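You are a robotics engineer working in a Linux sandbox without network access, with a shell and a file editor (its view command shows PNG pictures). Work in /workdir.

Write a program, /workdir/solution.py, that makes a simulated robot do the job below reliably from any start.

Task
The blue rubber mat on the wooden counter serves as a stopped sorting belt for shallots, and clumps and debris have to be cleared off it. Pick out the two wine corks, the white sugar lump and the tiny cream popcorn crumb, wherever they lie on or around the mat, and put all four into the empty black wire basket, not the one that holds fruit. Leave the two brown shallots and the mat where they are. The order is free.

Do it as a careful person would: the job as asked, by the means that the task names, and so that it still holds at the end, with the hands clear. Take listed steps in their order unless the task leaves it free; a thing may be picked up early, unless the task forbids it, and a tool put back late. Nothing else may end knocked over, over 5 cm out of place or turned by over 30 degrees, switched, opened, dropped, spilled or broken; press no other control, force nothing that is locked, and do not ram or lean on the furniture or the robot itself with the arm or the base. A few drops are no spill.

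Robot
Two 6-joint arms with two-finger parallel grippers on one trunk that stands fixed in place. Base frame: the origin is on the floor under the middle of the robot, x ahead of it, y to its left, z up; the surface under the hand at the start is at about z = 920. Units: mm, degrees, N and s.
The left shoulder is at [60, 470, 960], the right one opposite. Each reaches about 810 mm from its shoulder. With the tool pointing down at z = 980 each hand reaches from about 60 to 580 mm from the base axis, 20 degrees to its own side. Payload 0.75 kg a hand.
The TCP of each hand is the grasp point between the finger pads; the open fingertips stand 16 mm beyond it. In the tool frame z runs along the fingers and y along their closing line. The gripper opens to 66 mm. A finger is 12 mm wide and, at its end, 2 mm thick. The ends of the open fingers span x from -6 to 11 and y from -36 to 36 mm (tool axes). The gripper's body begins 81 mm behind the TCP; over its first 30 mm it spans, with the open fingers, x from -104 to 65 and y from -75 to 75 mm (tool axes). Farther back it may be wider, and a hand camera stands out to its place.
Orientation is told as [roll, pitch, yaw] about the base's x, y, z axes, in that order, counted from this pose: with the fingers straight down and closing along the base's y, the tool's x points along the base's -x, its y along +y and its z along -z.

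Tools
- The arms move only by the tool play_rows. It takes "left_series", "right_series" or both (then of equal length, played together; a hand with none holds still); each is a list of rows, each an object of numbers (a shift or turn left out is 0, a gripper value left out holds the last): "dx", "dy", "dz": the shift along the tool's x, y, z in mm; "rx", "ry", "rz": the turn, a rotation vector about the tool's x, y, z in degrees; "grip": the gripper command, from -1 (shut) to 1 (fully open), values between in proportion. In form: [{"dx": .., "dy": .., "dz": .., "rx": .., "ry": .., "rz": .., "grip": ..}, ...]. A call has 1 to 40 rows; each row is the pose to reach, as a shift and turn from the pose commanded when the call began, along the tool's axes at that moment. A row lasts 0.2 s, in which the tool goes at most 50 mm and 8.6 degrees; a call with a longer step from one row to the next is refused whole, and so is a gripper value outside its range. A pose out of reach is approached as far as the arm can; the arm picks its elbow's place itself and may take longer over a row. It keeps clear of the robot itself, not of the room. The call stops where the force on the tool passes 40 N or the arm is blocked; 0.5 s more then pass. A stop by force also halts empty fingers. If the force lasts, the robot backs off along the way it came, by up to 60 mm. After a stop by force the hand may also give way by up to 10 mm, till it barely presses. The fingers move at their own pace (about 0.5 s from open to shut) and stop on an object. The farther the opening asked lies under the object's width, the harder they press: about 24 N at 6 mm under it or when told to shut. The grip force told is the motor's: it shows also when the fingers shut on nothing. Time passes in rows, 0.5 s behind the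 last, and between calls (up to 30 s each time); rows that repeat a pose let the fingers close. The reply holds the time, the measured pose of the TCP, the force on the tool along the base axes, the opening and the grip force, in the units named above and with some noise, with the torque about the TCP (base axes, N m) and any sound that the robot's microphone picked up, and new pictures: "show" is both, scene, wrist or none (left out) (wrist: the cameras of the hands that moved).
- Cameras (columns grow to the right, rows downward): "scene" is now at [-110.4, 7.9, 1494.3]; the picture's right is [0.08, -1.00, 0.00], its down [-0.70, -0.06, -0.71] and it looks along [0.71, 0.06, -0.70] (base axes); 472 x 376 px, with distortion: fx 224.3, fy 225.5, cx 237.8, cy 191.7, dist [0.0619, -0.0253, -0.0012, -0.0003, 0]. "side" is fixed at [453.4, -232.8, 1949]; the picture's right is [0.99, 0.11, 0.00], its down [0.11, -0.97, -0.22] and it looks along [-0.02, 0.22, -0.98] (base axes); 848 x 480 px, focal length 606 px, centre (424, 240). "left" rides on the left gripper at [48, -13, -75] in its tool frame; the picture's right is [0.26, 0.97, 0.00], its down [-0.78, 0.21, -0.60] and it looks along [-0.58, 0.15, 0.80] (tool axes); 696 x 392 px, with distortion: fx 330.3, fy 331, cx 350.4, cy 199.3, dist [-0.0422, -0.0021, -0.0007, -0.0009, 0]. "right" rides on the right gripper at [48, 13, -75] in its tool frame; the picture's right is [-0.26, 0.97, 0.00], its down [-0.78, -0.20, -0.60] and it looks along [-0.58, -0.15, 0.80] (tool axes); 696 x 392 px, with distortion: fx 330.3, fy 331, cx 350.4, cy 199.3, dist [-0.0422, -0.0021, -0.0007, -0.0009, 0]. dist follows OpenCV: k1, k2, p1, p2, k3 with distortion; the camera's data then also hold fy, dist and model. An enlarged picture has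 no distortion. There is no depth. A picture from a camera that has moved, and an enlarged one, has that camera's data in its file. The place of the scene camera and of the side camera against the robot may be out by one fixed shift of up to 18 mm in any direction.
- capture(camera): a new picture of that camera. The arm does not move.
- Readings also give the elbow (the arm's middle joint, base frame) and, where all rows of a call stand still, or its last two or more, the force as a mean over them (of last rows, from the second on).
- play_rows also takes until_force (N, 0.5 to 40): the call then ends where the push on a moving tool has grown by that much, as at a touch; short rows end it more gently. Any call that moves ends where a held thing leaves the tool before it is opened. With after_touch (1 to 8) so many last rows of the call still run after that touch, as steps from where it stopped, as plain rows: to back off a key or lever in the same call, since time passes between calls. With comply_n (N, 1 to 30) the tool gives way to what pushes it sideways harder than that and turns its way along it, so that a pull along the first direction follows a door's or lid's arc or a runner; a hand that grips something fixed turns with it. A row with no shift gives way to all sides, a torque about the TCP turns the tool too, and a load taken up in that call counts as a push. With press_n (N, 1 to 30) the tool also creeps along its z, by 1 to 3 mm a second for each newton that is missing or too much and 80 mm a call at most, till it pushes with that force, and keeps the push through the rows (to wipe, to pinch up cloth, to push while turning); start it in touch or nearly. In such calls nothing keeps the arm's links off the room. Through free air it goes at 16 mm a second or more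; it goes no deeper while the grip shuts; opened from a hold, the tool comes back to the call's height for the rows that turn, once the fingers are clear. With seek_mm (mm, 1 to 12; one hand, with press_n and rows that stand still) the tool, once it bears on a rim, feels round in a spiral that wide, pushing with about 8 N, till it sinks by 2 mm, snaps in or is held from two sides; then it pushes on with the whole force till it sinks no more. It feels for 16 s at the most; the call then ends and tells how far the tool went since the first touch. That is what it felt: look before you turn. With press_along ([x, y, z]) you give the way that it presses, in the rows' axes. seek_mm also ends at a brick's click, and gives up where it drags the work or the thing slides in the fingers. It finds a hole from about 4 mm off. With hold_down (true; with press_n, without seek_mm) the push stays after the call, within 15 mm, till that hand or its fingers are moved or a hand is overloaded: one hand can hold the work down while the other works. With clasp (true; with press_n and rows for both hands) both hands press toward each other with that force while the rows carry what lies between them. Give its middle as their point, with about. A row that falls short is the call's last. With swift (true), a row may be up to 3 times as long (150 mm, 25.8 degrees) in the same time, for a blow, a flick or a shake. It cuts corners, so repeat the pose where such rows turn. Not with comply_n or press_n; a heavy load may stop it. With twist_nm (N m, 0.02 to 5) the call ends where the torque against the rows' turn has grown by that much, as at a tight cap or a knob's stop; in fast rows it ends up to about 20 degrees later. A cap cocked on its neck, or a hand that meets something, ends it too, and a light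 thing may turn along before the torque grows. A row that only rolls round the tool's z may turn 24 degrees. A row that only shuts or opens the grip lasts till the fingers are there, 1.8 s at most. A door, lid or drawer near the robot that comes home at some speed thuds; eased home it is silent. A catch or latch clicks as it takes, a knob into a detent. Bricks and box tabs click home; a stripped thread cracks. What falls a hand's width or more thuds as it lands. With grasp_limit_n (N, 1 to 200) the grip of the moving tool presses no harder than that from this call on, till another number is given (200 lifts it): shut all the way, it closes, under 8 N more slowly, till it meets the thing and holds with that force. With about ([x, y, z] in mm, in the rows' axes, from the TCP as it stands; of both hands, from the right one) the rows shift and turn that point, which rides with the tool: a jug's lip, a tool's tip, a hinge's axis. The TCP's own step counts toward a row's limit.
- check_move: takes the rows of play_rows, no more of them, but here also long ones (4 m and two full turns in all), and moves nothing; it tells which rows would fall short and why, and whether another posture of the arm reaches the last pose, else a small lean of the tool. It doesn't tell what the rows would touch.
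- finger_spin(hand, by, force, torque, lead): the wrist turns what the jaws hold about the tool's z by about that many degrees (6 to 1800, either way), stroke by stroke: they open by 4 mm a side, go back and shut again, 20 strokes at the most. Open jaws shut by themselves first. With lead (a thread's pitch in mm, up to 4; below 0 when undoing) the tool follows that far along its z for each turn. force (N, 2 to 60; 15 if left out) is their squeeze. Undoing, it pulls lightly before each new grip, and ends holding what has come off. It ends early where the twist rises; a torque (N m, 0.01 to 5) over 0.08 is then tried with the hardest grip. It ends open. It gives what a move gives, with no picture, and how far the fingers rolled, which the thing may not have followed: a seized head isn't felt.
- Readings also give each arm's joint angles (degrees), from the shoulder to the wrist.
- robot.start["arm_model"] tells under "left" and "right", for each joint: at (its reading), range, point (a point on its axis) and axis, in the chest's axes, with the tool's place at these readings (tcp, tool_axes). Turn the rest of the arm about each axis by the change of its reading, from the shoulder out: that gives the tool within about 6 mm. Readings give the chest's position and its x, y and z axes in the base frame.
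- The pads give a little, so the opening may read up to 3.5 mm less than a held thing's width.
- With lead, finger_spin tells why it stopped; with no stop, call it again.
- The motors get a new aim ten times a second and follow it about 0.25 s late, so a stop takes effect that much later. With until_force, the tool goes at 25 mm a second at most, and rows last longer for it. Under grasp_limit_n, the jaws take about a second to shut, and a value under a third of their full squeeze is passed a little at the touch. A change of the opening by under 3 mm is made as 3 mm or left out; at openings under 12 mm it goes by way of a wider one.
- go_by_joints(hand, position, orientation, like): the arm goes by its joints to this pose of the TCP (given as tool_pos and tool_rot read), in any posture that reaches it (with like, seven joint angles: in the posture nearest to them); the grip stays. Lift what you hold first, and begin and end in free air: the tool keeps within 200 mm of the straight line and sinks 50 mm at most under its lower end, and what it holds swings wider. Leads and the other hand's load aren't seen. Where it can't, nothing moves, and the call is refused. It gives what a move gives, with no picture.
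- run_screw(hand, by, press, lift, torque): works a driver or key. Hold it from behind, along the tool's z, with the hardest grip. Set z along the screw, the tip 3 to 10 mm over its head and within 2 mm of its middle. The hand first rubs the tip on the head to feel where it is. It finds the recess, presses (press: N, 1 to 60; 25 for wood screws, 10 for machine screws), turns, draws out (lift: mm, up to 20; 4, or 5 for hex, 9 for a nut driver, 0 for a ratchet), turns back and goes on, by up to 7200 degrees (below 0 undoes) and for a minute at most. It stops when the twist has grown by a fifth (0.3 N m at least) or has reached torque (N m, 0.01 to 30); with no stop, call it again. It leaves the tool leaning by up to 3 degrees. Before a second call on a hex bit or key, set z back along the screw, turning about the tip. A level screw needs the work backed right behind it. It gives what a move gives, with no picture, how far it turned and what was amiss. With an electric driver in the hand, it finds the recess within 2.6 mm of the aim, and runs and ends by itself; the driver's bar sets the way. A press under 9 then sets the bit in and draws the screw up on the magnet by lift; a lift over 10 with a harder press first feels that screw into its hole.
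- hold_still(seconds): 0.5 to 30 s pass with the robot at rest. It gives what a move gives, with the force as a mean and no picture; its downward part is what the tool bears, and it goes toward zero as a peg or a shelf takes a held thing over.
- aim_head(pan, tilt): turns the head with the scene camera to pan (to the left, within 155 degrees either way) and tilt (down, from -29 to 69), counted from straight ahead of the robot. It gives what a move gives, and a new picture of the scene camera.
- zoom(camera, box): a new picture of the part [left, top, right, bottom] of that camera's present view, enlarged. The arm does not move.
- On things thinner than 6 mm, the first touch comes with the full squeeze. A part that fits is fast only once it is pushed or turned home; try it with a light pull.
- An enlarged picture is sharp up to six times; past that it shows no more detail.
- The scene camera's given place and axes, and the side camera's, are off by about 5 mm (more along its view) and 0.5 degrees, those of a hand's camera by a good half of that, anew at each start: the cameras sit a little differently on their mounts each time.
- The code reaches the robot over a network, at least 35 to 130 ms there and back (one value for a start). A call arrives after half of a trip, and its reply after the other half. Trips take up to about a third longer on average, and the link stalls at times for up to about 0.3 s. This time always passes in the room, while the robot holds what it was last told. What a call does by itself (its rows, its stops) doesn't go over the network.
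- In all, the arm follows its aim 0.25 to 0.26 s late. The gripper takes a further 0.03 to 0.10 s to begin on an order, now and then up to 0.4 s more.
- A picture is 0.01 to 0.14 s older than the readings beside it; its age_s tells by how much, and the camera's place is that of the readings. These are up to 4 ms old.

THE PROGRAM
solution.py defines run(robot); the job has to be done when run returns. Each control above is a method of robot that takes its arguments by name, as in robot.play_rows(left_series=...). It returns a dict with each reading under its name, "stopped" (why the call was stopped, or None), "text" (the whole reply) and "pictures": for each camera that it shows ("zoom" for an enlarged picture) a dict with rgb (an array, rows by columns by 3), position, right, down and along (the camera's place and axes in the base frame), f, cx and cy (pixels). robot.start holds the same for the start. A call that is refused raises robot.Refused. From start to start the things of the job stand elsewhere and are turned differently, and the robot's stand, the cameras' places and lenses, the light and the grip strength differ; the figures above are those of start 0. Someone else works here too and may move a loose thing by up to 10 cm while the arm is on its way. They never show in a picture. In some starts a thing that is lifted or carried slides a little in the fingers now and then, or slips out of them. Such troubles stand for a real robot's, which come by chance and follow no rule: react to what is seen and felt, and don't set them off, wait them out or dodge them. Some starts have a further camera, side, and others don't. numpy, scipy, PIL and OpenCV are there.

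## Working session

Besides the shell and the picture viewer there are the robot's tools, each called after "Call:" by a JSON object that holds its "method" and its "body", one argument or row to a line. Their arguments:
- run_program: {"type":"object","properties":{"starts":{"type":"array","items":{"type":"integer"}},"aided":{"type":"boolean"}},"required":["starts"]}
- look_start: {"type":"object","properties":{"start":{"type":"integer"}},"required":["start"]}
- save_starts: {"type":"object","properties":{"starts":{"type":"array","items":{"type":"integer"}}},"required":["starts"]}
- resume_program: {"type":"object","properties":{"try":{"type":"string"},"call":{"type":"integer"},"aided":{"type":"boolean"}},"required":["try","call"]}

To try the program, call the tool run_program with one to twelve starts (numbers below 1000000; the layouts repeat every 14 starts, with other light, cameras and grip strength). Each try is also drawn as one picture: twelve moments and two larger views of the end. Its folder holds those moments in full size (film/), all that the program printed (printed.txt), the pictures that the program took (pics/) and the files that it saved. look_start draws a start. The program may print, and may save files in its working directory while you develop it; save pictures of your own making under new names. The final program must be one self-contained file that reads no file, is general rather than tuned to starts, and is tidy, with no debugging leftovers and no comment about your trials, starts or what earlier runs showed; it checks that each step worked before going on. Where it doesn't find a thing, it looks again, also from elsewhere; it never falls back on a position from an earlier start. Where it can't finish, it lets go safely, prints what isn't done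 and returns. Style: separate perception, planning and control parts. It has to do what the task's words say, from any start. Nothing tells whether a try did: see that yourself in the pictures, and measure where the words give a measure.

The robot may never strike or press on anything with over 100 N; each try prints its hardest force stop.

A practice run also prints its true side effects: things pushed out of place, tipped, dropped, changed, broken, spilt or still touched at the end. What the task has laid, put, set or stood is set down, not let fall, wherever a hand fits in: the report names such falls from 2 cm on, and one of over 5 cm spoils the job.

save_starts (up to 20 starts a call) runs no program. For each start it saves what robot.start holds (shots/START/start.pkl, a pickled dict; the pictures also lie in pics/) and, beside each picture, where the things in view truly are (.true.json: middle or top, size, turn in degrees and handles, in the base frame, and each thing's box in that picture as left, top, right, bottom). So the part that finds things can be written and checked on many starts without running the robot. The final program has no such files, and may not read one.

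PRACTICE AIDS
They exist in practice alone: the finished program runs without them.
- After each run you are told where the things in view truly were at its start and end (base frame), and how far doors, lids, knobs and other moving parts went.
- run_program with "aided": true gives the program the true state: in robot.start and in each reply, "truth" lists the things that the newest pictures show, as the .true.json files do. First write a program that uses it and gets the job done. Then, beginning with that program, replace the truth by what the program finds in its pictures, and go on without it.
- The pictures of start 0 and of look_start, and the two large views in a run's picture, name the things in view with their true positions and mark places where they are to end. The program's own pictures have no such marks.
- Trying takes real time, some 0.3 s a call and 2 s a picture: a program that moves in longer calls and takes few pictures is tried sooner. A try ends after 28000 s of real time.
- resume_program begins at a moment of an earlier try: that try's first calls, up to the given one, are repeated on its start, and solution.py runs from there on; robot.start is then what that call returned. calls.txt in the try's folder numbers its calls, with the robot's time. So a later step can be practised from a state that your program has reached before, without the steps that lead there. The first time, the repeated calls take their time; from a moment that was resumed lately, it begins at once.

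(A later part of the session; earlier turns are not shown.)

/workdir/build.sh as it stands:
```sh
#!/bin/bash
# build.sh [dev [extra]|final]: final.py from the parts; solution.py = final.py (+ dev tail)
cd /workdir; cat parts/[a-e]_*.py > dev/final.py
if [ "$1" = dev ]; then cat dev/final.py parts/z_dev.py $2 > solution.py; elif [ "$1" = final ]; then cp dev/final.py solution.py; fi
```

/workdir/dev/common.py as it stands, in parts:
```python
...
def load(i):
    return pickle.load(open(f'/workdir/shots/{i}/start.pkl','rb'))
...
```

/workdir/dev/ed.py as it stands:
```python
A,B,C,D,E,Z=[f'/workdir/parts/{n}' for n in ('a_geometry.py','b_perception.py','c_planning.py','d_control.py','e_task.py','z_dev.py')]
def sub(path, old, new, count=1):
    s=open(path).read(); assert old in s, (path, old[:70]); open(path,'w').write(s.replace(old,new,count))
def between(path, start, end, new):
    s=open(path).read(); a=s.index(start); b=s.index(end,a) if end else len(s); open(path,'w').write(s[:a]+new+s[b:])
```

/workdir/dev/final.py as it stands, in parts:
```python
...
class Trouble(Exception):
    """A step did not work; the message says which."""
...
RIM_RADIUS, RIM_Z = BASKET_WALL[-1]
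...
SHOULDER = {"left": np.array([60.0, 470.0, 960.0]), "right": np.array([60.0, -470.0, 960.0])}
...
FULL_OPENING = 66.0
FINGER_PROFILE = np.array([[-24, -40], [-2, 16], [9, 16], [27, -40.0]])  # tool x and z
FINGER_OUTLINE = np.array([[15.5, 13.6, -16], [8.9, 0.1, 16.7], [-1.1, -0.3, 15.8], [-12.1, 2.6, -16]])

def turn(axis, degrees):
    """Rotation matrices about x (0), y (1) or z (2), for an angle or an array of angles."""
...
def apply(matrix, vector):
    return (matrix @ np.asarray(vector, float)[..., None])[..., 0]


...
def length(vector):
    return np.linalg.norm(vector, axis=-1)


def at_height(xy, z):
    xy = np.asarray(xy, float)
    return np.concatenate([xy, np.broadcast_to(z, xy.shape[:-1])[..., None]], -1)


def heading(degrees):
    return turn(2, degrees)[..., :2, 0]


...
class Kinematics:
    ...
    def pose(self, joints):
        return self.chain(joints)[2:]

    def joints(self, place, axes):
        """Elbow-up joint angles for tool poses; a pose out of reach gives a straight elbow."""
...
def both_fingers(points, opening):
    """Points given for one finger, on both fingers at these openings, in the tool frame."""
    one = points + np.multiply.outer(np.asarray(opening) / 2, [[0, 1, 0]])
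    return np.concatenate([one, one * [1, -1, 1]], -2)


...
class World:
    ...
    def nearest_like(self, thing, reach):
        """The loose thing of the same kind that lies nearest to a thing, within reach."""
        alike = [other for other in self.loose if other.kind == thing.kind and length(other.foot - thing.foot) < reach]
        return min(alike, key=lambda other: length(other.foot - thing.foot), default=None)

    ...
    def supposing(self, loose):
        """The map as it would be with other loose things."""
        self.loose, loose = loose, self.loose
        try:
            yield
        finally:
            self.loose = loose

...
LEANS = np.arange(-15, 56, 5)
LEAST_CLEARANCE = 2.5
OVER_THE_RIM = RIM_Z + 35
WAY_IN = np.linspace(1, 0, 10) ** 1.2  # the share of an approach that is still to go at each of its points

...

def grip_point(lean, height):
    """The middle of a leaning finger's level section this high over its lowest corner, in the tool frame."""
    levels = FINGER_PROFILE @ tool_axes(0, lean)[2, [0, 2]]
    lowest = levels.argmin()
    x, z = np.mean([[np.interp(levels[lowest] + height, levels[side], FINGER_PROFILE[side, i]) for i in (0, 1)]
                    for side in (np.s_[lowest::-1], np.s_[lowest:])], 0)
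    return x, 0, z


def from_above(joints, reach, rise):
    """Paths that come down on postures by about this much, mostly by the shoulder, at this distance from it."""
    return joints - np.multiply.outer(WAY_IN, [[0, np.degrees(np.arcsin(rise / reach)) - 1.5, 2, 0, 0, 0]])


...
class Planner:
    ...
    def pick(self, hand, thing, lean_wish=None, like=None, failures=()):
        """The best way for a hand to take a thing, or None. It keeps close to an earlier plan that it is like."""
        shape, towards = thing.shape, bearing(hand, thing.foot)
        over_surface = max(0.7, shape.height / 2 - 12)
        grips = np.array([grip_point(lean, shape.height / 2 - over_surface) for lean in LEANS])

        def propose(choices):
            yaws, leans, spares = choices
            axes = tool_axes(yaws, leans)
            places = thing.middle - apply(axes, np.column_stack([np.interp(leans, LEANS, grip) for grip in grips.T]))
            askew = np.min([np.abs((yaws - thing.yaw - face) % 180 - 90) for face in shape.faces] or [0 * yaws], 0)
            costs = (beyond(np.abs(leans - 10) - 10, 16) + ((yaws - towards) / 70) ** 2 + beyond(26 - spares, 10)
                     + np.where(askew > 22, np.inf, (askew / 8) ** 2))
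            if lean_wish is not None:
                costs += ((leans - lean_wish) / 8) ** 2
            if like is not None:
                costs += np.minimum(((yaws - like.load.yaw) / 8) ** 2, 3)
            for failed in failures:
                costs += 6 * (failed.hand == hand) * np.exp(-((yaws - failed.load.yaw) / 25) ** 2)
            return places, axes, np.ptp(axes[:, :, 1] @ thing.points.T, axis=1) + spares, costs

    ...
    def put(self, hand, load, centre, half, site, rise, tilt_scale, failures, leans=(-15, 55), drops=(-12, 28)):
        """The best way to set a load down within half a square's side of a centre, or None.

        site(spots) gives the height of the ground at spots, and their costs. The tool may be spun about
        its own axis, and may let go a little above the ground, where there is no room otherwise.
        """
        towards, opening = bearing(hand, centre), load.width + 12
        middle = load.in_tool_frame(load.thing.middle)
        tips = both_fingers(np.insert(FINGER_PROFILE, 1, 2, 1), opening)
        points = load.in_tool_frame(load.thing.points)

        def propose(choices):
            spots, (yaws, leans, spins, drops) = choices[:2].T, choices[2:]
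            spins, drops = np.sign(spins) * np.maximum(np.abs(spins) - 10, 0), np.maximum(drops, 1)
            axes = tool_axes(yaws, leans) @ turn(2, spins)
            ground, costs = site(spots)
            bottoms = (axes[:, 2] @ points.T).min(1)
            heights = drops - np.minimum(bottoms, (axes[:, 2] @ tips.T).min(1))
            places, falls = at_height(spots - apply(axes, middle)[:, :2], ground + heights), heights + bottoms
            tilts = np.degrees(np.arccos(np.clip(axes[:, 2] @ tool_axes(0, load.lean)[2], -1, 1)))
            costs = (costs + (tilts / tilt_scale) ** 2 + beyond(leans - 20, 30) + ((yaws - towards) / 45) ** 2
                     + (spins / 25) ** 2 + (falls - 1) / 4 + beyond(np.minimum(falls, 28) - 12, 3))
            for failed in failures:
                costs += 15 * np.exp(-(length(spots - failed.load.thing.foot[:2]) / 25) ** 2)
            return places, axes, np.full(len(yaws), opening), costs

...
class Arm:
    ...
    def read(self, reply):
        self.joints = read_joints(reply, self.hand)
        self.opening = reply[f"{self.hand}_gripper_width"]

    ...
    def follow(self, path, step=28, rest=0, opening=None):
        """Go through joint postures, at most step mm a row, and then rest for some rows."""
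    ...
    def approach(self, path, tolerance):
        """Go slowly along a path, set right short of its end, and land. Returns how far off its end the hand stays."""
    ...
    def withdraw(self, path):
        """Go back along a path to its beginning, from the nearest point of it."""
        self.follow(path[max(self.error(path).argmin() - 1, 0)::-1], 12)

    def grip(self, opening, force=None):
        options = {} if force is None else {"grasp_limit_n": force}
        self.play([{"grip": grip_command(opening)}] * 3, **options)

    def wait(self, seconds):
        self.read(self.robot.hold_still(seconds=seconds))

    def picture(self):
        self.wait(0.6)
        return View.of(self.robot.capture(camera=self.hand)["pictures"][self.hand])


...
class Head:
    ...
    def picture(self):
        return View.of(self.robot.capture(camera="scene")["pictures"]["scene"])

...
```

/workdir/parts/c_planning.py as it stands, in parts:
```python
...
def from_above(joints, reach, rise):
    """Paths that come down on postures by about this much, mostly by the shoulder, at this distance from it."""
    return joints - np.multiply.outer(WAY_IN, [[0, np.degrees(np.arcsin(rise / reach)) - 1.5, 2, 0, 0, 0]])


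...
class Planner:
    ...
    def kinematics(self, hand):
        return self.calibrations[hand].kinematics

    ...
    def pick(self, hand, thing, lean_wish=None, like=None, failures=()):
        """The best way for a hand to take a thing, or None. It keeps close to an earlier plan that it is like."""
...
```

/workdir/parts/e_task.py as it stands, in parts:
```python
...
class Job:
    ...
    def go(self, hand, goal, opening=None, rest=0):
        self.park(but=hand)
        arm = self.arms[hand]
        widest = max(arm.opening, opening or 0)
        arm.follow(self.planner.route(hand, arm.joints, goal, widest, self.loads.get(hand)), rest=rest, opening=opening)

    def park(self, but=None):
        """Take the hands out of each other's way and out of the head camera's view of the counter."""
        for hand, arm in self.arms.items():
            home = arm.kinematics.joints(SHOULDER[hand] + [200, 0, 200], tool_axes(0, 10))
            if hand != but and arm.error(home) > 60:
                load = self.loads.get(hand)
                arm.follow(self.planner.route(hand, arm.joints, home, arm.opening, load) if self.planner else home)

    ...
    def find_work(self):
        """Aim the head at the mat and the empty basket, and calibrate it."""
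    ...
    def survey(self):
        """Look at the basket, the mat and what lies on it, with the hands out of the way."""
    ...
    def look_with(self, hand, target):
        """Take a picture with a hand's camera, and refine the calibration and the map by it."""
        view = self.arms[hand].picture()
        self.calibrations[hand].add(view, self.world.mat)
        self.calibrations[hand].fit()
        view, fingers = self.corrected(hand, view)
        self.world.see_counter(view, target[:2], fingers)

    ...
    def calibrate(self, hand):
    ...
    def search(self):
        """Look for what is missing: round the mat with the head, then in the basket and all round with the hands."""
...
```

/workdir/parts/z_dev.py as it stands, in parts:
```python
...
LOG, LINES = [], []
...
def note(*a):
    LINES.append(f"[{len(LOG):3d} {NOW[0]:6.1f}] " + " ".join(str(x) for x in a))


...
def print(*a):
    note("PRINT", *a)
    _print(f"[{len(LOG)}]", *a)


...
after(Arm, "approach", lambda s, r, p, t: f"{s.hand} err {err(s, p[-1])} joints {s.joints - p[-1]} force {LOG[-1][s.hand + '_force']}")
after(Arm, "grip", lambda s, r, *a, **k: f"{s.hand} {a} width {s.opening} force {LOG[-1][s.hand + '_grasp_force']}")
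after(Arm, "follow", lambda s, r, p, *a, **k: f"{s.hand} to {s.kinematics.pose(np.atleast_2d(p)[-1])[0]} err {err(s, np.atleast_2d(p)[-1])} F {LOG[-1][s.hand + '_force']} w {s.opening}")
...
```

View /workdir/dev/view/m.png

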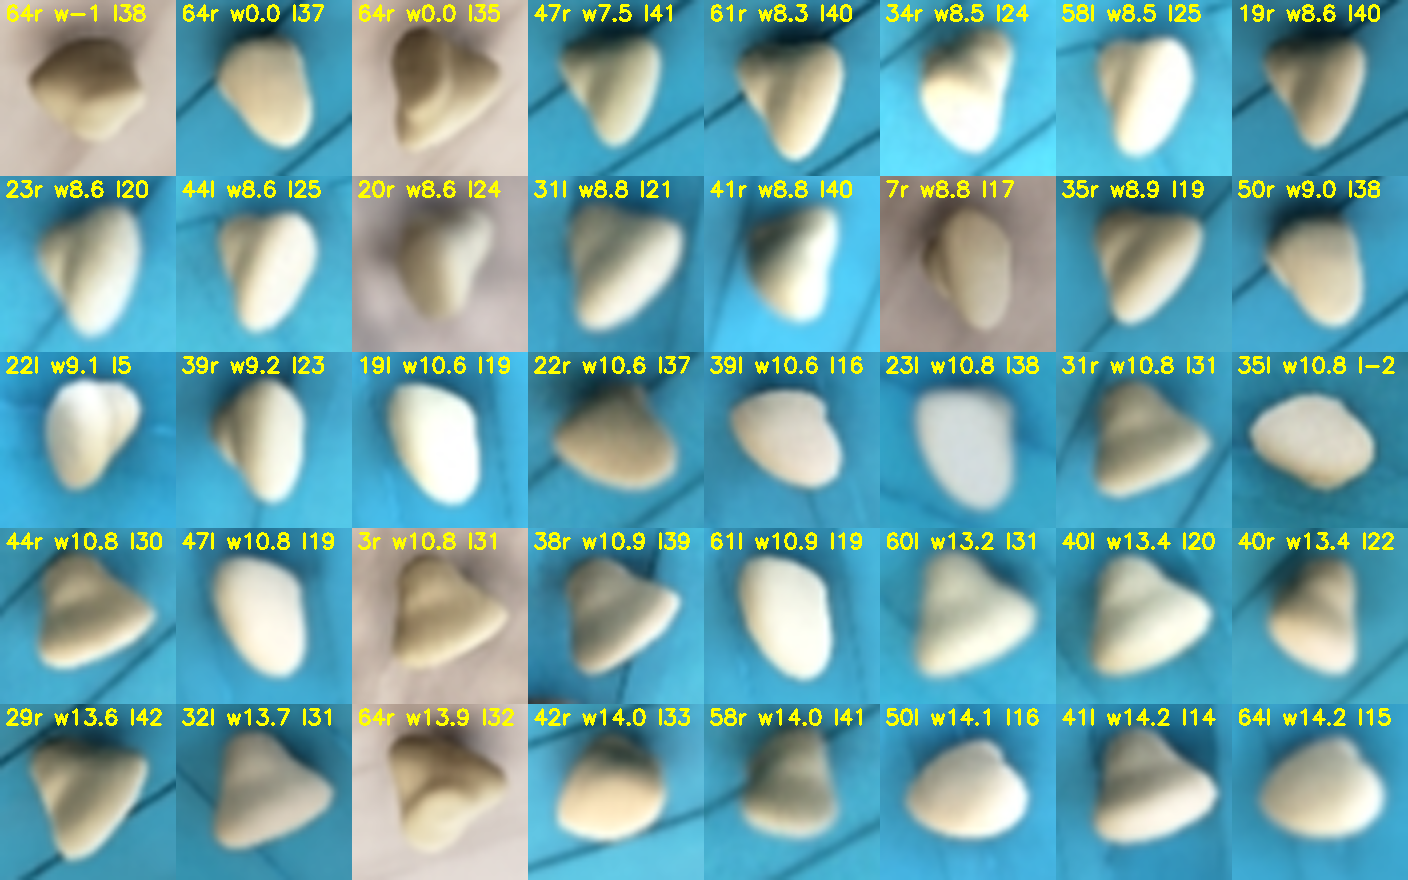

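```bash
cd /workdir; python3 - <<'E'
import glob,re
for kind,force in (('cork',14),('sugar',12)):
  rows=[]
  for f in sorted(glob.glob('/workdir/runs/0*/log.txt')):
    if f.split('/')[3]<'008': continue
    L=open(f).read().split('\n'); r=None
    for i,l in enumerate(L):
        if 'REACH' in l: r=l
        if 'approach' in l: a=l
        if re.search(r'grip \w+ \(0, %d\)'%force,l):
            nxt=[x for x in L[i+1:i+25] if 'PRINT' in x or 'grip' in x][:2]
            out='SLIP' if nxt and 'left the tool' in nxt[0] else 'MISS' if len(nxt)>1 and 'shut to' in nxt[1] else ''
            m=re.search(r'REACH (\w+) (\S+ \S+) \S+ yaw (\S+) lean (\S+) open (\S+).*tcp (.*)',r)
            rows.append((float(m[4]),f.split('/')[3][9:]+m[1][0],re.search(r'width (\S+)',l)[1],re.search(r'err \[(.*?)\]',a)[1].split()[2],out))
  print(kind); 
  for k in range(0,len(rows),6): print(' | '.join('l%2.0f %-3s w%4s z%4s %s'%x for x in sorted(rows)[k:k+6]))
E
cat dev/fing.py | head -60
```

```text
cork
l 1 19l w20.9 z 0.2  | l 1 29l w20.9 z-0.4  | l 1 41l w21.1 z-1.1  | l 1 47l w21.0 z-0.4  | l 1 61l w20.9 z-0.4  | l 9 20r w21.1 z 0.4 
l 9 7r  w20.9 z-0.4  | l10 60l w21.1 z-0.8  | l12 7r  w20.9 z 0.2  | l13 34r w21.0 z-1.2  | l14 3l  w21.1 z-1.2  | l15 34r w21.1 z-0.4 
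l15 39r w21.1 z 0.5  | l15 60l w20.8 z 1.4  | l16 41l w20.9 z 0.9  | l17 31l w20.9 z 1.7  | l18 35l w21.1 z-2.4  | l18 35r w21.1 z-0.4 
l18 7l  w20.9 z 0.5  | l19 38r w20.8 z 0.9  | l19 42r w20.9 z 2.4  | l20 22l w20.9 z 0.4  | l20 35l w21.1 z-4.4  | l20 35r w20.8 z 0.8 
l20 50l w21.0 z-0.5  | l20 64l w21.0 z-3.5  | l21 20r w21.1 z -0.  | l21 42l w21.2 z-2.1  | l22 44l w21.2 z 0.6  | l22 58l w21.0 z  3. 
l23 20r w21.1 z -1.  | l23 7r  w21.1 z-1.8  | l24 20r w21.1 z-0.7  | l24 29r w20.9 z-3.1  | l24 29r w20.9 z 2.4  | l25 23r w20.9 z-0.9 
l25 40r w21.0 z 1.2  | l26 29l w20.9 z-1.9  | l26 3r  w21.1 z-1.4  | l27 58r w21.0 z-1.4  | l28 32l w20.9 z 0.8  | l30 3r  w20.7 z 1.7 
l30 44r w20.5 z 0.3  | l30 7l  w20.9 z 0.2  | l31 58r w21.0 z-2.1  | l32 60r w21.1 z 0.4  | l33 60r w20.8 z-1.7  | l34 22r w19.4 z 0.4 
l34 31r w18.5 z 0.3  | l34 31r w19.6 z  0.  | l34 40r w20.8 z-0.4  | l34 41r w21.0 z-0.1  | l34 50r w20.7 z-1.7  | l34 64r w21.0 z-3.2 
l35 32l w20.1 z 1.5  | l35 3r  w20.3 z-0.9  | l35 3r  w20.9 z 0.4  | l35 42r w20.9 z 0.2  | l37 38r w20.5 z-0.3  | l37 44r w18.7 z  0. 
l38 22r w18.6 z 0.6  | l38 40l w18.9 z 2.1  | l39 50r w18.6 z 0.7  | l40 19l w20.3 z 5.8  | l40 31l w19.8 z 0.8  | l40 3l  w20.3 z-1.2 
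l40 47l w19.5 z 0.4  | l40 61l w19.6 z 0.3  | l41 23r w18.7 z-0.2  | l42 19r w18.4 z-0.1  | l42 41r w18.5 z-0.3  | l42 41r w19.2 z 0.1 SLIP
l42 47r w17.7 z  0.  | l42 47r w18.3 z-0.3  | l42 61r w17.7 z -0.  | l42 61r w18.5 z 0.3  | l44 20l w18.5 z 0.9  | l44 34l w18.2 z-0.1 
l44 38l w19.8 z 1.1  | l46 64r w18.0 z 1.1  | l47 19r w18.1 z  1.  | l47 39r w18.0 z-2.8 
sugar
l-0 42l w17.3 z 0.8  | l 6 38l w26.4 z 1.2  | l10 7l  w17.4 z  1.  | l13 39l w17.5 z 0.4  | l15 7l  w 0.0 z 0.8 MISS | l16 35l w17.3 z 0.8 
l17 29l w26.4 z 1.2  | l17 38r w 0.0 z  1. MISS | l17 40l w26.2 z 1.2  | l17 7r  w17.4 z 0.1  | l18 20r w26.4 z 1.2  | l18 20r w26.4 z 1.5 
l18 34r w27.4 z 0.1  | l19 35l w 0.0 z 0.6 MISS | l19 42r w26.3 z 0.8  | l20 35r w26.5 z  0.  | l20 39r w26.5 z 0.9  | l21 23r w26.4 z 1.2 
l24 29r w17.4 z 0.2  | l24 31l w26.4 z 1.7  | l24 3l  w26.3 z 1.4  | l25 40r w26.7 z 0.9  | l27 38r w17.5 z-0.3  | l28 3l  w26.3 z 1.2 
l29 44r w17.3 z 0.7  | l30 23l w17.4 z 0.8  | l30 58r w17.5 z -0.  | l32 31r w17.4 z 2.7  | l32 32l w17.5 z 0.5  | l32 3r  w17.5 z 1.4 
l33 60l w17.3 z 0.9  | l35 41l w17.4 z 0.9  | l36 22r w17.5 z 2.4  | l38 50r w17.4 z 1.3  | l38 58l w26.8 z 1.4  | l38 64r w17.4 z 0.7 
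l40 19r w26.4 z 1.4  | l40 61r w26.4 z  1.  | l41 47r w26.4 z 1.3  | l43 44l w26.3 z 1.2  | l43 58l w 0.0 z 1.7 MISS | l47 61l w17.3 z 1.2 
l48 47l w17.4 z 0.6  | l49 19l w17.5 z  1.  | l51 50l w27.3 z 2.4  | l51 64l w27.6 z 1.7  | l52 22l w27.4 z 0.5 
from edge import *
np.set_printoptions(precision=2,suppress=True,linewidth=200)
def samples():
    S=[]
    for i in range(20):
        s=load(i)
        for h in ('left','right'): S.append(((i,h),s['pictures'][h],np.array(s[h+'_tool_pos']),rot_of(s[h+'_tool_rot']),66.))
    for d in pickle.load(open('../runs/002_start0/log.pkl','rb')):
        if 'left_tool_pos' in d: last=d
        if d['tag']=='grip' and 'left' in d['pictures'] and last['left_gripper_width']>5:
            S.append(((0,'left'),d['pictures']['left'],np.array(last['left_tool_pos']),rot_of(last['left_tool_rot']),last['left_gripper_width']))
    return S
S=samples()
def outline(G,w):
    out=[]
    for s in (-1,1):
        P=G.copy(); P[:,1]=s*(w/2+P[:,1])
        for a,b,n in ((0,1,14),(1,2,5),(2,3,12)):
            t=np.linspace(.15,.88,n)[:,None]; out.append(np.c_[P[a]+(P[b]-P[a])*t,np.tile(P[b]-P[a],(n,1))*s])
    return np.vstack(out)
def px(sm,O,m):
    _,pic,p,R,w=sm; q=dict(pic); dR=Rot.from_rotvec(R@m[3:],degrees=True).as_matrix()
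    q['position']=pic['position']+R@m[:3]
    for k in('right','down','along'): q[k]=dR@pic[k]
    u=proj(q,p+O[:,:3]@R.T); t=proj(q,p+(O[:,:3]+.01*O[:,3:])@R.T)-u; t/=np.linalg.norm(t,axis=1)[:,None]
    return u,np.c_[t[:,1],-t[:,0]]
G=np.array([[16,13.5,-14],[9,1.5,16],[-2,0,16],[-12.5,2,-14.]])
M={}
lum={id(s):cv2.GaussianBlur(np.log(s[1]['rgb'].max(2).astype(np.float32)+25),(0,0),1) for s in S}
def at(L,u): return ndi.map_coordinates(L,[u[...,1],u[...,0]],order=1,mode='nearest')
for s in S:
    if s[0] in M: continue
    O=outline(G,s[4]); best=(-9,)
    u0,n=px(s,O,np.zeros(6)); Jm=np.stack([px(s,O,np.eye(6)[k])[0]-u0 for k in range(3)])
    g=np.stack(np.meshgrid(*[np.arange(-9,9.1,1)]*3),-1).reshape(-1,3); U=u0+np.tensordot(g,Jm,1)
    sc=np.clip(at(lum[id(s)],U-3*n)-at(lum[id(s)],U+3*n),-.8,.8).mean(1); k=sc.argmax(); M[s[0]]=np.r_[g[k],0,0,0]
keys=list(M)
for it,rng in enumerate((6,4,3)):
    obs=[]
    for s in S:
        u,n=px(s,outline(G,s[4]),M[s[0]]); t=np.arange(-rng-2,rng+2.01,.25); I=cv2.GaussianBlur(s[1]['rgb'].max(2).astype(np.float32),(0,0),1)
        pr=at(I,u[:,None]+t[:,None]*n[:,None]); g=pr[:,:-8]-pr[:,8:]; k=g.argmax(1); ok=(g.max(1)>20)&(k>0)&(k<g.shape[1]-1)
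        obs.append((u+t[k+4][:,None]*n,ok))
    def unpack(x):
        Gn=G.copy(); Gn[:,:2]+=x[:8].reshape(4,2); Gn[1:3,2]+=x[8:10]; return Gn,{k:x[10+6*i:16+6*i] for i,k in enumerate(keys)}
    def res(x):
        Gn,Mn=unpack(x); r=[]
        for s,(o,ok) in zip(S,obs):
            u,n=px(s,outline(Gn,s[4]),Mn[s[0]]); r.append(((u-o)*n).sum(1)[ok])
        return np.r_[np.concatenate(r),(x[10:].reshape(-1,6)/[3,3,3,.3,.3,.3]).ravel()*.5,x[:10]*.02]
    so=least_squares(res,np.r_[np.zeros(10),np.concatenate([M[k] for k in keys])],loss='soft_l1',f_scale=.6,max_nfev=6); G,M=unpack(so.x)
    print(G,np.median(abs(so.fun)))
A=np.array(list(M.values())); print(A.mean(0),A.std(0)); print(M[0,'left'],M[0,'right'],M[9,'left'],M[9,'right'])
out=[]
for s in S[:4]+S[-5:]:
    im=cv2.resize((255*(s[1]['rgb']/255.)**.6).astype(np.uint8),None,fx=2,fy=2)
    for u in px(s,outline(G,s[4]),M[s[0]])[0]: cv2.circle(im,tuple(np.round(u*2+.5).astype(int).tolist()),2,(255,0,0),-1)
    out.append(im[150:560,320:1060])
montage(out[:2]+out[4:8],3,'../view/a.png')
```

```bash
cd /workdir; cat > parts/y_grip.py <<'E'


def truth_of(name, near):
    for d in LOG[::-1]:
        c = [t for t in d.get("truth", []) if name in t["name"]]
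        if c:
            return min(c, key=lambda t: length(np.array(t["centre"][:2]) - near[:2]))

def trial(job, hand, kind, lean, offset, force, rel=None, lift=False, dz=0):
    w, planner, arm = job.world, job.planner, job.arms[hand]
    c = [t for t in w.loose if t.kind == kind and t.score > .6]
    if not c:
        job.survey(); c = [t for t in w.loose if t.kind == kind and t.score > .6]
    thing = min(c, key=lambda t: length(t.foot - SHOULDER[hand]))
    def plan(thing):
        tr = truth_of(kind.split()[0], thing.foot)
        fake = thing if rel is None else replace(thing, shape=replace(thing.shape, faces=(0, 90) if rel == 0 else (rel, -rel)), yaw=tr["yaw"])
        with w.supposing([t for t in w.loose if t is not thing]):
            r = planner.pick(hand, fake, lean)
            for _ in range(2):
                r = planner.pick(hand, fake, r.load.lean + 1.3 * (lean - r.load.lean) + (lean - 10) * .15) or r
                if abs(r.load.lean - lean) < 3: break
        return r, tr
    r, tr = plan(thing)
    job.go(hand, r.standoff, r.opening, rest=2)
    job.look_with(hand, thing.foot)
    thing = w.nearest_like(thing, 80)
    if thing is None: raise Trouble("lost")
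    r, tr = plan(thing)
    job.go(hand, r.standoff, r.opening)
    kin = planner.kinematics(hand)
    places, axes = kin.pose(r.path)
    path = kin.joints(places + at_height(offset * heading(r.load.yaw), dz), axes)
    arm.approach(path, 1.5)
    p0, a0 = kin.pose(arm.joints)
    arm.picture(); n = len(LOG)
    try:
        arm.grip(0, force)
    except Trouble as t:
        note("T", t)
    width, f = arm.opening, LOG[-1][hand + "_grasp_force"]
    arm.picture()
    tip = p0 + a0 @ [9, 0, 16] - thing.foot
    out = ""
    if lift and width > 5:
        try:
            up = from_above(path[-1], length(places[-1] - SHOULDER[hand]), 25)[:, 0]
            arm.withdraw(up)
            for k in range(3):
                arm.follow(np.array([up[0] + [2, 0, 0, 0, 0, 0], up[0] - [2, 0, 0, 0, 0, 0], up[0]]), 12)
            arm.wait(5)
            out = f"after {arm.opening}"
            arm.approach(up, 3)
        except Trouble as t:
            out = "SLIP"
    arm.grip(r.opening)
    arm.withdraw(path)
    job.look_with(hand, thing.foot)
    tr2 = truth_of(kind.split()[0], thing.foot)
    mv = (np.array(tr2["centre"][:2]) - tr["centre"][:2]) @ turn(2, r.load.yaw)[:2, :2]
    note("TRIAL", n, kind[:5], f"lean {r.load.lean:.0f} off {offset} F {force} rel {(r.load.yaw + 90 - tr['yaw']) % 180:.0f} tilt {tr['tilt']}",
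         f"corner fwd/side/up {tip @ turn(2, r.load.yaw)} mid in tool {(thing.middle - p0) @ a0} WIDTH {width} f {f} moved {mv} {out}")

def experiment(job):
    job.park(); job.find_work(); job.survey(); job.calibrate(HAND); job.survey()
    for t in TRIALS:
        try:
            trial(job, HAND, *t)
        except Trouble as e:
            note("TRIAL", t, e)
            try: job.survey()
            except Trouble: pass
Job.run = experiment
exec(open("/workdir/parts/y_trials.txt").read()) if False else None
E
cat > parts/y_t1.py <<'E'
HAND = "left"
TRIALS = [("cork", 10, o, 4) for o in (0, 4, -4, 7, -7, 10, -10)] + [("cork", 42, o, 4) for o in (0, -3, -6, -9, -12, -15, -18, 4, 8)]
TRIALS += [("popcorn crumb", 38, o, 4, 0) for o in (0, -3, -6, -9, -12, 3, 6, 9)] + [("popcorn crumb", 10, o, 4, 0) for o in (0, -4, -7, -10, 4, 7, 10)]
E
./build.sh dev "parts/y_grip.py parts/y_t1.py"; python3 -c "import solution"
```

```text
(no output)
```

Call:
{"method": "run_program", "body": {
  "starts": [64,7],
  "aided": true
}}

```text
start 64: the program ran to its end; ended at 859 s after 536 calls; force stops 0; side effects: none; picture: runs/015_start64/film.png
truly, at the start (base frame, mm): wine cork middle [428.0, 76.0, 944.0], turned -148.0 degrees; mesh basket middle [655.0, -80.0, 973.0], turned -90.0 degrees; wine cork middle [600.0, 210.0, 944.0], turned 41.0 degrees; popcorn crumb middle [496.0, 248.0, 928.0], turned -78.0 degrees; sugar lump middle [678.0, 117.0, 929.0], turned 11.0 degrees; shallot middle [516.0, 327.0, 937.0], turned -90.0 degrees; drying mat middle [595.0, 225.0, 921.0], turned -90.0 degrees; apple middle [656.0, -376.0, 956.0], turned -95.0 degrees; apple middle [697.0, -441.0, 957.0], turned -87.0 degrees; fruit basket middle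 [705.0, -385.0, 988.0], turned -90.0 degrees
truly, at the end (base frame, mm): wine cork middle [411.0, 115.0, 933.0], turned -101.0 degrees; mesh basket middle [655.0, -80.0, 973.0], turned -90.0 degrees; wine cork middle [608.0, 209.0, 944.0], turned 41.0 degrees; popcorn crumb middle [512.0, 254.0, 928.0], turned -122.0 degrees; sugar lump middle [686.0, 116.0, 929.0], turned 12.0 degrees; shallot middle [523.0, 325.0, 937.0], turned -90.0 degrees; drying mat middle [603.0, 224.0, 921.0], turned -90.0 degrees; shallot middle [727.0, 331.0, 936.0], turned -89.0 degrees; apple middle [656.0, -376.0, 956.0], turned -95.0 degrees; apple middle [697.0, -441.0, 957.0], turned -87.0 degrees; fruit basket middle [705.0, -385.0, 988.0], turned -90.0 degrees
truly, parts that move: peninsula cabinet top drawer slides from 0 (shut) to 434 (open) mm: 0 at the start, 0 to 0 on the way, 0 at the end
cpu 94 s, robot time 858 s, calls 537

start 7: the program ran to its end; ended at 754 s after 514 calls; force stops 0; side effects: none; picture: runs/015_start7/film.png
truly, at the start (base frame, mm): wine cork middle [489.0, 131.0, 944.0], turned 27.0 degrees; mesh basket middle [509.0, -112.0, 973.0], turned 173.0 degrees; wine cork middle [542.0, 151.0, 944.0], turned -77.0 degrees; popcorn crumb middle [360.0, 220.0, 928.0], turned -164.0 degrees; sugar lump middle [433.0, 208.0, 929.0], turned 87.0 degrees; shallot middle [383.0, 277.0, 937.0], turned -90.0 degrees; apple middle [523.0, -426.0, 956.0], turned -95.0 degrees; fruit basket middle [572.0, -435.0, 988.0], turned -90.0 degrees; apple middle [564.0, -491.0, 957.0], turned -87.0 degrees; drying mat middle [462.0, 175.0, 921.0], turned -90.0 degrees; apple middle [581.0, -384.0, 959.0], turned -72.0 degrees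; orange middle [626.0, -443.0, 961.0], turned -91.0 degrees; shallot middle [586.0, 281.0, 936.0], turned -90.0 degrees
truly, at the end (base frame, mm): wine cork middle [497.0, 135.0, 944.0], turned 28.0 degrees; mesh basket middle [509.0, -112.0, 973.0], turned 173.0 degrees; wine cork middle [550.0, 148.0, 944.0], turned -78.0 degrees; popcorn crumb middle [367.0, 222.0, 928.0], turned -152.0 degrees; sugar lump middle [441.0, 206.0, 929.0], turned 87.0 degrees; shallot middle [391.0, 275.0, 937.0], turned -90.0 degrees; drying mat middle [470.0, 172.0, 921.0], turned -90.0 degrees; shallot middle [594.0, 278.0, 936.0], turned -90.0 degrees; apple middle [523.0, -426.0, 956.0], turned -95.0 degrees; fruit basket middle [572.0, -435.0, 988.0], turned -90.0 degrees; apple middle [564.0, -491.0, 957.0], turned -87.0 degrees; apple middle [581.0, -384.0, 959.0], turned -72.0 degrees; orange middle [626.0, -443.0, 961.0], turned -91.0 degrees
truly, parts that move: peninsula cabinet top drawer slides from 0 (shut) to 434 (open) mm: 0 at the start, 0 to 0 on the way, 0 at the end
cpu 74 s, robot time 754 s, calls 515
```

```bash
cd /workdir; for s in 64 7; do echo == $s; grep -h "TRIAL\|\] T \|STOPPED" runs/015_start$s/log.txt | cut -c14-230; done
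```

```text
== 64
TRIAL 39 cork lean 10 off 0 F 4 rel 10 tilt 0 corner fwd/side/up [-5.5 -0.1  6.3] mid in tool [1.2 0.  2.4] WIDTH 21.4 f 4.1 moved [-0.7  0.7] 
TRIAL 54 cork lean 10 off 4 F 4 rel 9 tilt 0 corner fwd/side/up [0.9 0.1 8. ] mid in tool [ 7.7 -0.   3. ] WIDTH 21.7 f 4.1 moved [-0.7  0.7] 
TRIAL 72 cork lean 10 off -4 F 4 rel 8 tilt 0 corner fwd/side/up [-5.9  0.6 13.7] mid in tool [ 1.9 -0.7  9.9] WIDTH 21.4 f 5.3 moved [0.6 2.2] 
TRIAL 89 cork lean 10 off 7 F 4 rel 8 tilt 0 corner fwd/side/up [ 2.8 -1.4  8.8] mid in tool [9.7 1.5 3.5] WIDTH 21.4 f 3.2 moved [ 0.1 -1.4] 
TRIAL 106 cork lean 10 off -7 F 4 rel 8 tilt 0 corner fwd/side/up [-9.   0.1  8.4] mid in tool [-2.1 -0.1  5.2] WIDTH 21.4 f 3.7 moved [0. 0.] 
TRIAL 122 cork lean 10 off 10 F 4 rel 8 tilt 0 corner fwd/side/up [ 6.6 -0.2  8.3] mid in tool [13.3  0.2  2.4] WIDTH 0.0 f 1.1 moved [-32.6 -13.7] 
TRIAL 143 cork lean 10 off -10 F 4 rel 1 tilt 94 corner fwd/side/up [-13.7  -0.9   3. ] mid in tool [-5.9  0.8 10.6] WIDTH 43.0 f 2.7 moved [0. 0.] 
TRIAL 161 cork lean 43 off 0 F 4 rel 178 tilt 94 corner fwd/side/up [ 6.8 -1.2  5.2] mid in tool [9.9 1.1 7.1] WIDTH 28.6 f 3.2 moved [-0.1  9.8] 
TRIAL 178 cork lean 43 off -3 F 4 rel 179 tilt 95 corner fwd/side/up [ 3.5 -0.7  4.2] mid in tool [6.9 0.7 8.6] WIDTH 33.7 f 2.3 moved [1.5 1.7] 
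TRIAL 195 cork lean 43 off -6 F 4 rel 178 tilt 95 corner fwd/side/up [ 0.4 -0.4  2.8] mid in tool [3.7 0.5 9.7] WIDTH 21.4 f 4.9 moved [1.3 4.8] 
TRIAL 210 cork lean 42 off -9 F 4 rel 1 tilt 95 corner fwd/side/up [-4.   0.1  1.2] mid in tool [-0.5 -0.1 11.4] WIDTH 21.4 f 2.7 moved [ 0.3 -1. ] 
TRIAL 225 cork lean 42 off -12 F 4 rel 180 tilt 95 corner fwd/side/up [-5.7  0.4  1. ] mid in tool [-1.9 -0.3 12.5] WIDTH 21.4 f 5.6 moved [0.9 0.3] 
TRIAL 240 cork lean 42 off -15 F 4 rel 179 tilt 95 corner fwd/side/up [-9.1  1.1  1.4] mid in tool [-4.2 -1.1 15.1] WIDTH 21.4 f 3.9 moved [-0.4  0.9] 
TRIAL 256 cork lean 43 off -18 F 4 rel 179 tilt 95 corner fwd/side/up [-12.2  -0.    0.4] mid in tool [-7.2  0.  16.4] WIDTH 21.6 f 4.3 moved [1.9 0.7] 
TRIAL 273 cork lean 42 off 4 F 4 rel 1 tilt 95 corner fwd/side/up [11.1 -1.   3.5] mid in tool [12.   0.9  2.9] WIDTH 25.3 f 5.4 moved [-2.3  7.7] 
TRIAL 290 cork lean 43 off 8 F 4 rel 174 tilt 95 corner fwd/side/up [14.4 -0.6  3.3] mid in tool [14.3  0.4  0.6] WIDTH 40.9 f 4.7 moved [0. 0.] 
TRIAL 306 popco lean 38 off 0 F 4 rel 180 tilt 0 corner fwd/side/up [ 1.3 -0.1  1.5] mid in tool [ 7.5  0.1 12.1] WIDTH 11.2 f 5.2 moved [ 1.  -0.2] 
TRIAL 321 popco lean 39 off -3 F 4 rel 180 tilt 0 corner fwd/side/up [-2.1 -0.4  1.6] mid in tool [ 5.   0.4 14.3] WIDTH 11.0 f 4.8 moved [0. 0.] 
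TRIAL 337 popco lean 39 off -6 F 4 rel 179 tilt 0 corner fwd/side/up [-5.9 -0.1  1.8] mid in tool [ 2.1  0.1 16.8] WIDTH 10.9 f 4.3 moved [ 1.  -0.2] 
TRIAL 353 popco lean 39 off -9 F 4 rel 180 tilt 0 corner fwd/side/up [-8.6  0.4  1.7] mid in tool [-0.1 -0.5 18.4] WIDTH 10.7 f 5.6 moved [0.2 1. ] 
TRIAL 368 popco lean 39 off -12 F 4 rel 179 tilt 0 corner fwd/side/up [-11.   -0.1   1.5] mid in tool [-2.1  0.  19.9] WIDTH 10.7 f 4.3 moved [ 1.  -0.2] 
TRIAL 384 popco lean 39 off 3 F 4 rel 179 tilt 0 corner fwd/side/up [5.2 0.1 1.5] mid in tool [10.6 -0.1  9.7] WIDTH 10.6 f 5.3 moved [0.2 1. ] 
TRIAL 400 popco lean 39 off 6 F 4 rel 179 tilt 0 corner fwd/side/up [ 6.5 -1.2  1.5] mid in tool [11.6  1.2  8.9] WIDTH 10.8 f 4.5 moved [0.2 1. ] 
TRIAL 415 popco lean 39 off 9 F 4 rel 180 tilt 0 corner fwd/side/up [10.2 -0.   1.9] mid in tool [14.7  0.1  6.9] WIDTH 8.9 f 2.7 moved [-0.8  3.1] 
TRIAL 431 popco lean 11 off 0 F 4 rel 0 tilt 0 corner fwd/side/up [-5.4 -0.4  2. ] mid in tool [ 3.   0.4 13.7] WIDTH 30.0 f 2.6 moved [0. 0.] 
TRIAL 448 popco lean 10 off -4 F 4 rel 0 tilt 0 corner fwd/side/up [-7.6 -0.2  2.2] mid in tool [ 0.9  0.2 14.2] WIDTH 10.9 f 3.2 moved [-0.2 -1. ] 
TRIAL 465 popco lean 10 off -7 F 4 rel 0 tilt 0 corner fwd/side/up [-10.    0.2   1.7] mid in tool [-1.5 -0.2 14.1] WIDTH 0.0 f 21.5 moved [8.5 1. ] 
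TRIAL 482 popco lean 10 off -10 F 4 rel 89 tilt 0 corner fwd/side/up [-14.3  -0.2   2. ] mid in tool [-5.7  0.2 15.1] WIDTH 19.6 f 3.2 moved [0. 0.] 
TRIAL 498 popco lean 10 off 4 F 4 rel 89 tilt 0 corner fwd/side/up [-0.6 -0.3  2.6] mid in tool [ 7.9  0.3 13.3] WIDTH 34.6 f 2.3 moved [0. 0.] 
TRIAL 514 popco lean 10 off 7 F 4 rel 89 tilt 0 corner fwd/side/up [ 2.4 -0.2  2.8] mid in tool [11.   0.2 12.9] WIDTH 34.7 f 4.4 moved [0. 0.] 
TRIAL 530 popco lean 10 off 10 F 4 rel 89 tilt 0 corner fwd/side/up [ 5.3 -0.6  2.6] mid in tool [13.7  0.6 12.2] WIDTH 32.2 f 5.5 moved [ 0.5 -0.8] 
== 7
TRIAL 37 cork lean 10 off 0 F 4 rel 40 tilt 0 corner fwd/side/up [-4.  -1.   8.3] mid in tool [2.9 1.1 4.2] WIDTH 21.3 f 5.1 moved [0. 0.] 
TRIAL 52 cork lean 10 off 4 F 4 rel 42 tilt 0 corner fwd/side/up [0.9 0.1 9.4] mid in tool [ 7.9 -0.1  4.4] WIDTH 21.1 f 6.1 moved [0. 0.] 
TRIAL 68 cork lean 10 off -4 F 4 rel 43 tilt 0 corner fwd/side/up [-7.3 -0.7  7.8] mid in tool [-0.5  0.7  4.3] WIDTH 21.3 f 4.2 moved [0. 0.] 
TRIAL 88 cork lean 10 off 7 F 4 rel 43 tilt 0 corner fwd/side/up [3.  0.5 5.7] mid in tool [ 9.3 -0.5  0.4] WIDTH 20.9 f 4.6 moved [-0.4  0.9] 
TRIAL 103 cork lean 10 off -7 F 4 rel 42 tilt 0 corner fwd/side/up [-10.5   0.6   8.6] mid in tool [-3.5 -0.5  5.6] WIDTH 21.3 f 4.2 moved [0.5 1.3] 
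TRIAL 118 cork lean 10 off 10 F 4 rel 45 tilt 0 corner fwd/side/up [6.9 1.3 8.2] mid in tool [13.5 -1.3  2.2] WIDTH 16.5 f 4.1 moved [-2.6  1.2] 
TRIAL 133 cork lean 10 off -10 F 4 rel 39 tilt 0 corner fwd/side/up [-12.9   0.5   9.6] mid in tool [-5.7 -0.5  7. ] WIDTH 20.9 f 4.3 moved [0.5 1.3] 
TRIAL 148 cork lean 42 off 0 F 4 rel 44 tilt 0 corner fwd/side/up [ 8.3 -0.2 10.1] mid in tool [7.7 0.2 2.3] WIDTH 18.5 f 5.2 moved [-0.9 -0.4] 
TRIAL 163 cork lean 42 off -3 F 4 rel 42 tilt 0 corner fwd/side/up [ 4.8 -0.2  9.1] mid in tool [4.4 0.2 4. ] WIDTH 20.9 f 5.0 moved [1.8 0.8] 
TRIAL 178 cork lean 42 off -6 F 4 rel 46 tilt 0 corner fwd/side/up [ 1.2 -0.   9.1] mid in tool [ 1.8 -0.   6.4] WIDTH 21.3 f 4.6 moved [-0.3  0.9] 
TRIAL 193 cork lean 42 off -9 F 4 rel 50 tilt 0 corner fwd/side/up [-1.9  0.   8.8] mid in tool [-0.6  0.   8.2] WIDTH 21.3 f 3.9 moved [0. 0.] 
TRIAL 208 cork lean 42 off -12 F 4 rel 48 tilt 0 corner fwd/side/up [-4.8  0.2  9.8] mid in tool [-2.1 -0.2 11. ] WIDTH 21.1 f 6.1 moved [0. 0.] 
TRIAL 224 cork lean 42 off -15 F 4 rel 47 tilt 0 corner fwd/side/up [-7.8 -0.5  9.3] mid in tool [-4.7  0.6 12.5] WIDTH 21.3 f 4.3 moved [ 0.3 -1. ] 
TRIAL 239 cork lean 42 off -18 F 4 rel 50 tilt 0 corner fwd/side/up [-10.6  -0.4   8.8] mid in tool [-7.1  0.4 14.1] WIDTH 21.3 f 3.2 moved [ 0.3 -1. ] 
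TRIAL 256 cork lean 42 off 4 F 4 rel 45 tilt 0 corner fwd/side/up [10.7  0.9  7.2] mid in tool [ 7.7 -0.8 -1.4] WIDTH 18.7 f 4.1 moved [-0.6  1.9] 
TRIAL 272 cork lean 42 off 8 F 4 rel 45 tilt 0 corner fwd/side/up [15.  -1.1  8.8] mid in tool [11.9  1.1 -3.1] WIDTH 16.7 f 3.8 moved [0. 0.] 
TRIAL 288 popco lean 38 off 0 F 4 rel 93 tilt 0 corner fwd/side/up [-0.1 -1.   1.5] mid in tool [ 6.5  1.  13. ] WIDTH 25.1 f 3.2 moved [ 0.9 -0.3] 
TRIAL 304 popco lean 38 off -3 F 4 rel 93 tilt 0 corner fwd/side/up [-3.  -0.4  1.5] mid in tool [ 4.2  0.5 14.7] WIDTH 26.0 f 2.1 moved [0. 0.] 
TRIAL 319 popco lean 38 off -6 F 4 rel 93 tilt 0 corner fwd/side/up [-5.6 -0.3  1.5] mid in tool [ 2.1  0.4 16.3] WIDTH 9.7 f 3.4 moved [ 0.6 -1.3] 
TRIAL 334 popco lean 38 off -9 F 4 rel 92 tilt 0 corner fwd/side/up [-8.4  0.   1.8] mid in tool [ 0.1 -0.  18.3] WIDTH 8.8 f 5.7 moved [1.3 0.6] 
TRIAL 349 popco lean 38 off -12 F 4 rel 94 tilt 0 corner fwd/side/up [-11.5   0.1   1.8] mid in tool [-2.3 -0.2 20.1] WIDTH 21.6 f 3.8 moved [0.4 0.9] 
TRIAL 364 popco lean 38 off 3 F 4 rel 94 tilt 0 corner fwd/side/up [ 2.5 -0.3  1.7] mid in tool [ 8.6  0.3 11.5] WIDTH 8.4 f 13.9 moved [0.8 1.8] 
TRIAL 379 popco lean 37 off 6 F 4 rel 94 tilt 0 corner fwd/side/up [ 6.3 -0.1  1.8] mid in tool [11.8  0.1  9.3] WIDTH 8.4 f 6.6 moved [0.4 0.9] 
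TRIAL 394 popco lean 36 off 9 F 4 rel 95 tilt 0 corner fwd/side/up [ 9.  -0.5  1.6] mid in tool [14.1  0.5  7.6] WIDTH 11.0 f 2.5 moved [-0.4  1.3] 
TRIAL 412 popco lean 11 off 0 F 4 rel 95 tilt 0 corner fwd/side/up [-4.   0.8  2.1] mid in tool [ 4.4 -0.8 13.5] WIDTH 35.2 f 2.3 moved [-0.5 -0.8] 
TRIAL 428 popco lean 11 off -4 F 4 rel 94 tilt 0 corner fwd/side/up [-8.4 -0.6  2.6] mid in tool [ 0.2  0.5 14.9] WIDTH 33.0 f 4.5 moved [ 0.8 -0.5] 
TRIAL 444 popco lean 11 off -7 F 4 rel 94 tilt 0 corner fwd/side/up [-11.3  -0.6   2.7] mid in tool [-2.6  0.6 15.5] WIDTH 31.9 f 3.4 moved [0. 0.] 
TRIAL 460 popco lean 11 off -10 F 4 rel 94 tilt 0 corner fwd/side/up [-14.3  -0.2   2.9] mid in tool [-5.5  0.2 16.2] WIDTH 34.5 f 4.5 moved [ 0.3 -1.4] 
TRIAL 476 popco lean 12 off 4 F 4 rel 95 tilt 0 corner fwd/side/up [-0.5 -0.5  2.6] mid in tool [ 7.9  0.5 13.3] WIDTH 30.6 f 6.6 moved [ 0.8 -0.5] 
TRIAL 492 popco lean 12 off 7 F 4 rel 94 tilt 0 corner fwd/side/up [2.5 0.6 2.8] mid in tool [10.9 -0.6 12.9] WIDTH 33.2 f 2.5 moved [ 0.8 -0.5] 
TRIAL 508 popco lean 11 off 10 F 4 rel 94 tilt 0 corner fwd/side/up [5.2 0.3 2.8] mid in tool [13.6 -0.2 12.3] WIDTH 37.8 f 2.6 moved [ 0.3 -1.4] 
```

```bash
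cd /workdir/dev
python3 - <<'E'
from ed import *
between(C,'def grip_point(lean, height):','def from_above','')
sub(A,'''FINGER_OUTLINE =''','''PADS = np.array([3.5, 0, 14])  # the point between the pads, which are at the very ends of the fingers
FINGER_OUTLINE =''')
sub(C,'''OVER_THE_RIM = RIM_Z + 35
''','''TIP_CLEARANCE = 3.5  # fingertips that rub on the ground close in jerks
OVER_THE_RIM = RIM_Z + 35
''')
sub(C,'''        over_surface = max(0.7, shape.height / 2 - 12)
        grips = np.array([grip_point(lean, shape.height / 2 - over_surface) for lean in LEANS])
''','')
sub(C,'''            places = thing.middle - apply(axes, np.column_stack([np.interp(leans, LEANS, grip) for grip in grips.T]))
''','''            lowest = (axes[:, 2] @ (FINGER_PROFILE - PADS).T).min(1)
            heights = np.maximum(shape.height / 2, TIP_CLEARANCE - lowest)
            places = thing.foot + np.outer(heights, [0, 0, 1]) - axes @ PADS
''')
sub(A,'''FINGER_PROFILE = np.array([[-24, -40], [-2, 16], [9, 16], [27, -40.0]])  # tool x and z
''','''FINGER_PROFILE = np.array([[-24, 2, -40], [-2, 2, 16], [9, 2, 16], [27, 2, -40.0]])
''')
sub(C,'both_fingers(np.insert(FINGER_PROFILE, 1, 2, 1), opening)','both_fingers(FINGER_PROFILE, opening)')
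sub(C,'''np.minimum(bottoms, (axes[:, 2] @ tips.T).min(1))''','''np.minimum(bottoms, (axes[:, 2] @ tips.T).min(1) + 1 - TIP_CLEARANCE)''')
E
cd /workdir; sed -i '/y_trials.txt/d' parts/y_grip.py
cat > parts/y_t1.py <<'E'
HAND = "left"
TRIALS = []
for rel in (40, 34, 46, 28, 52, 40):
    for lean, force in ((38, 5), (15, 5), (38, 10), (15, 10)):
        TRIALS.append(("popcorn crumb", lean, 0, force, rel, True))
TRIALS += [("popcorn crumb", lean, 0, force, 0, True) for lean, force in ((38, 5), (15, 5), (38, 10), (15, 10))]
TRIALS += [("cork", lean, 0, 14, None, True) for lean in (10, 42, 50)]
E
./build.sh dev "parts/y_grip.py parts/y_t1.py"; python3 -c "import solution"; grep -n "grip_point\|FINGER_PROFILE" dev/final.py
```

```text
48:FINGER_PROFILE = np.array([[-24, 2, -40], [-2, 2, 16], [9, 2, 16], [27, 2, -40.0]])
1050:            lowest = (axes[:, 2] @ (FINGER_PROFILE - PADS).T).min(1)
1092:        tips = both_fingers(FINGER_PROFILE, opening)
```

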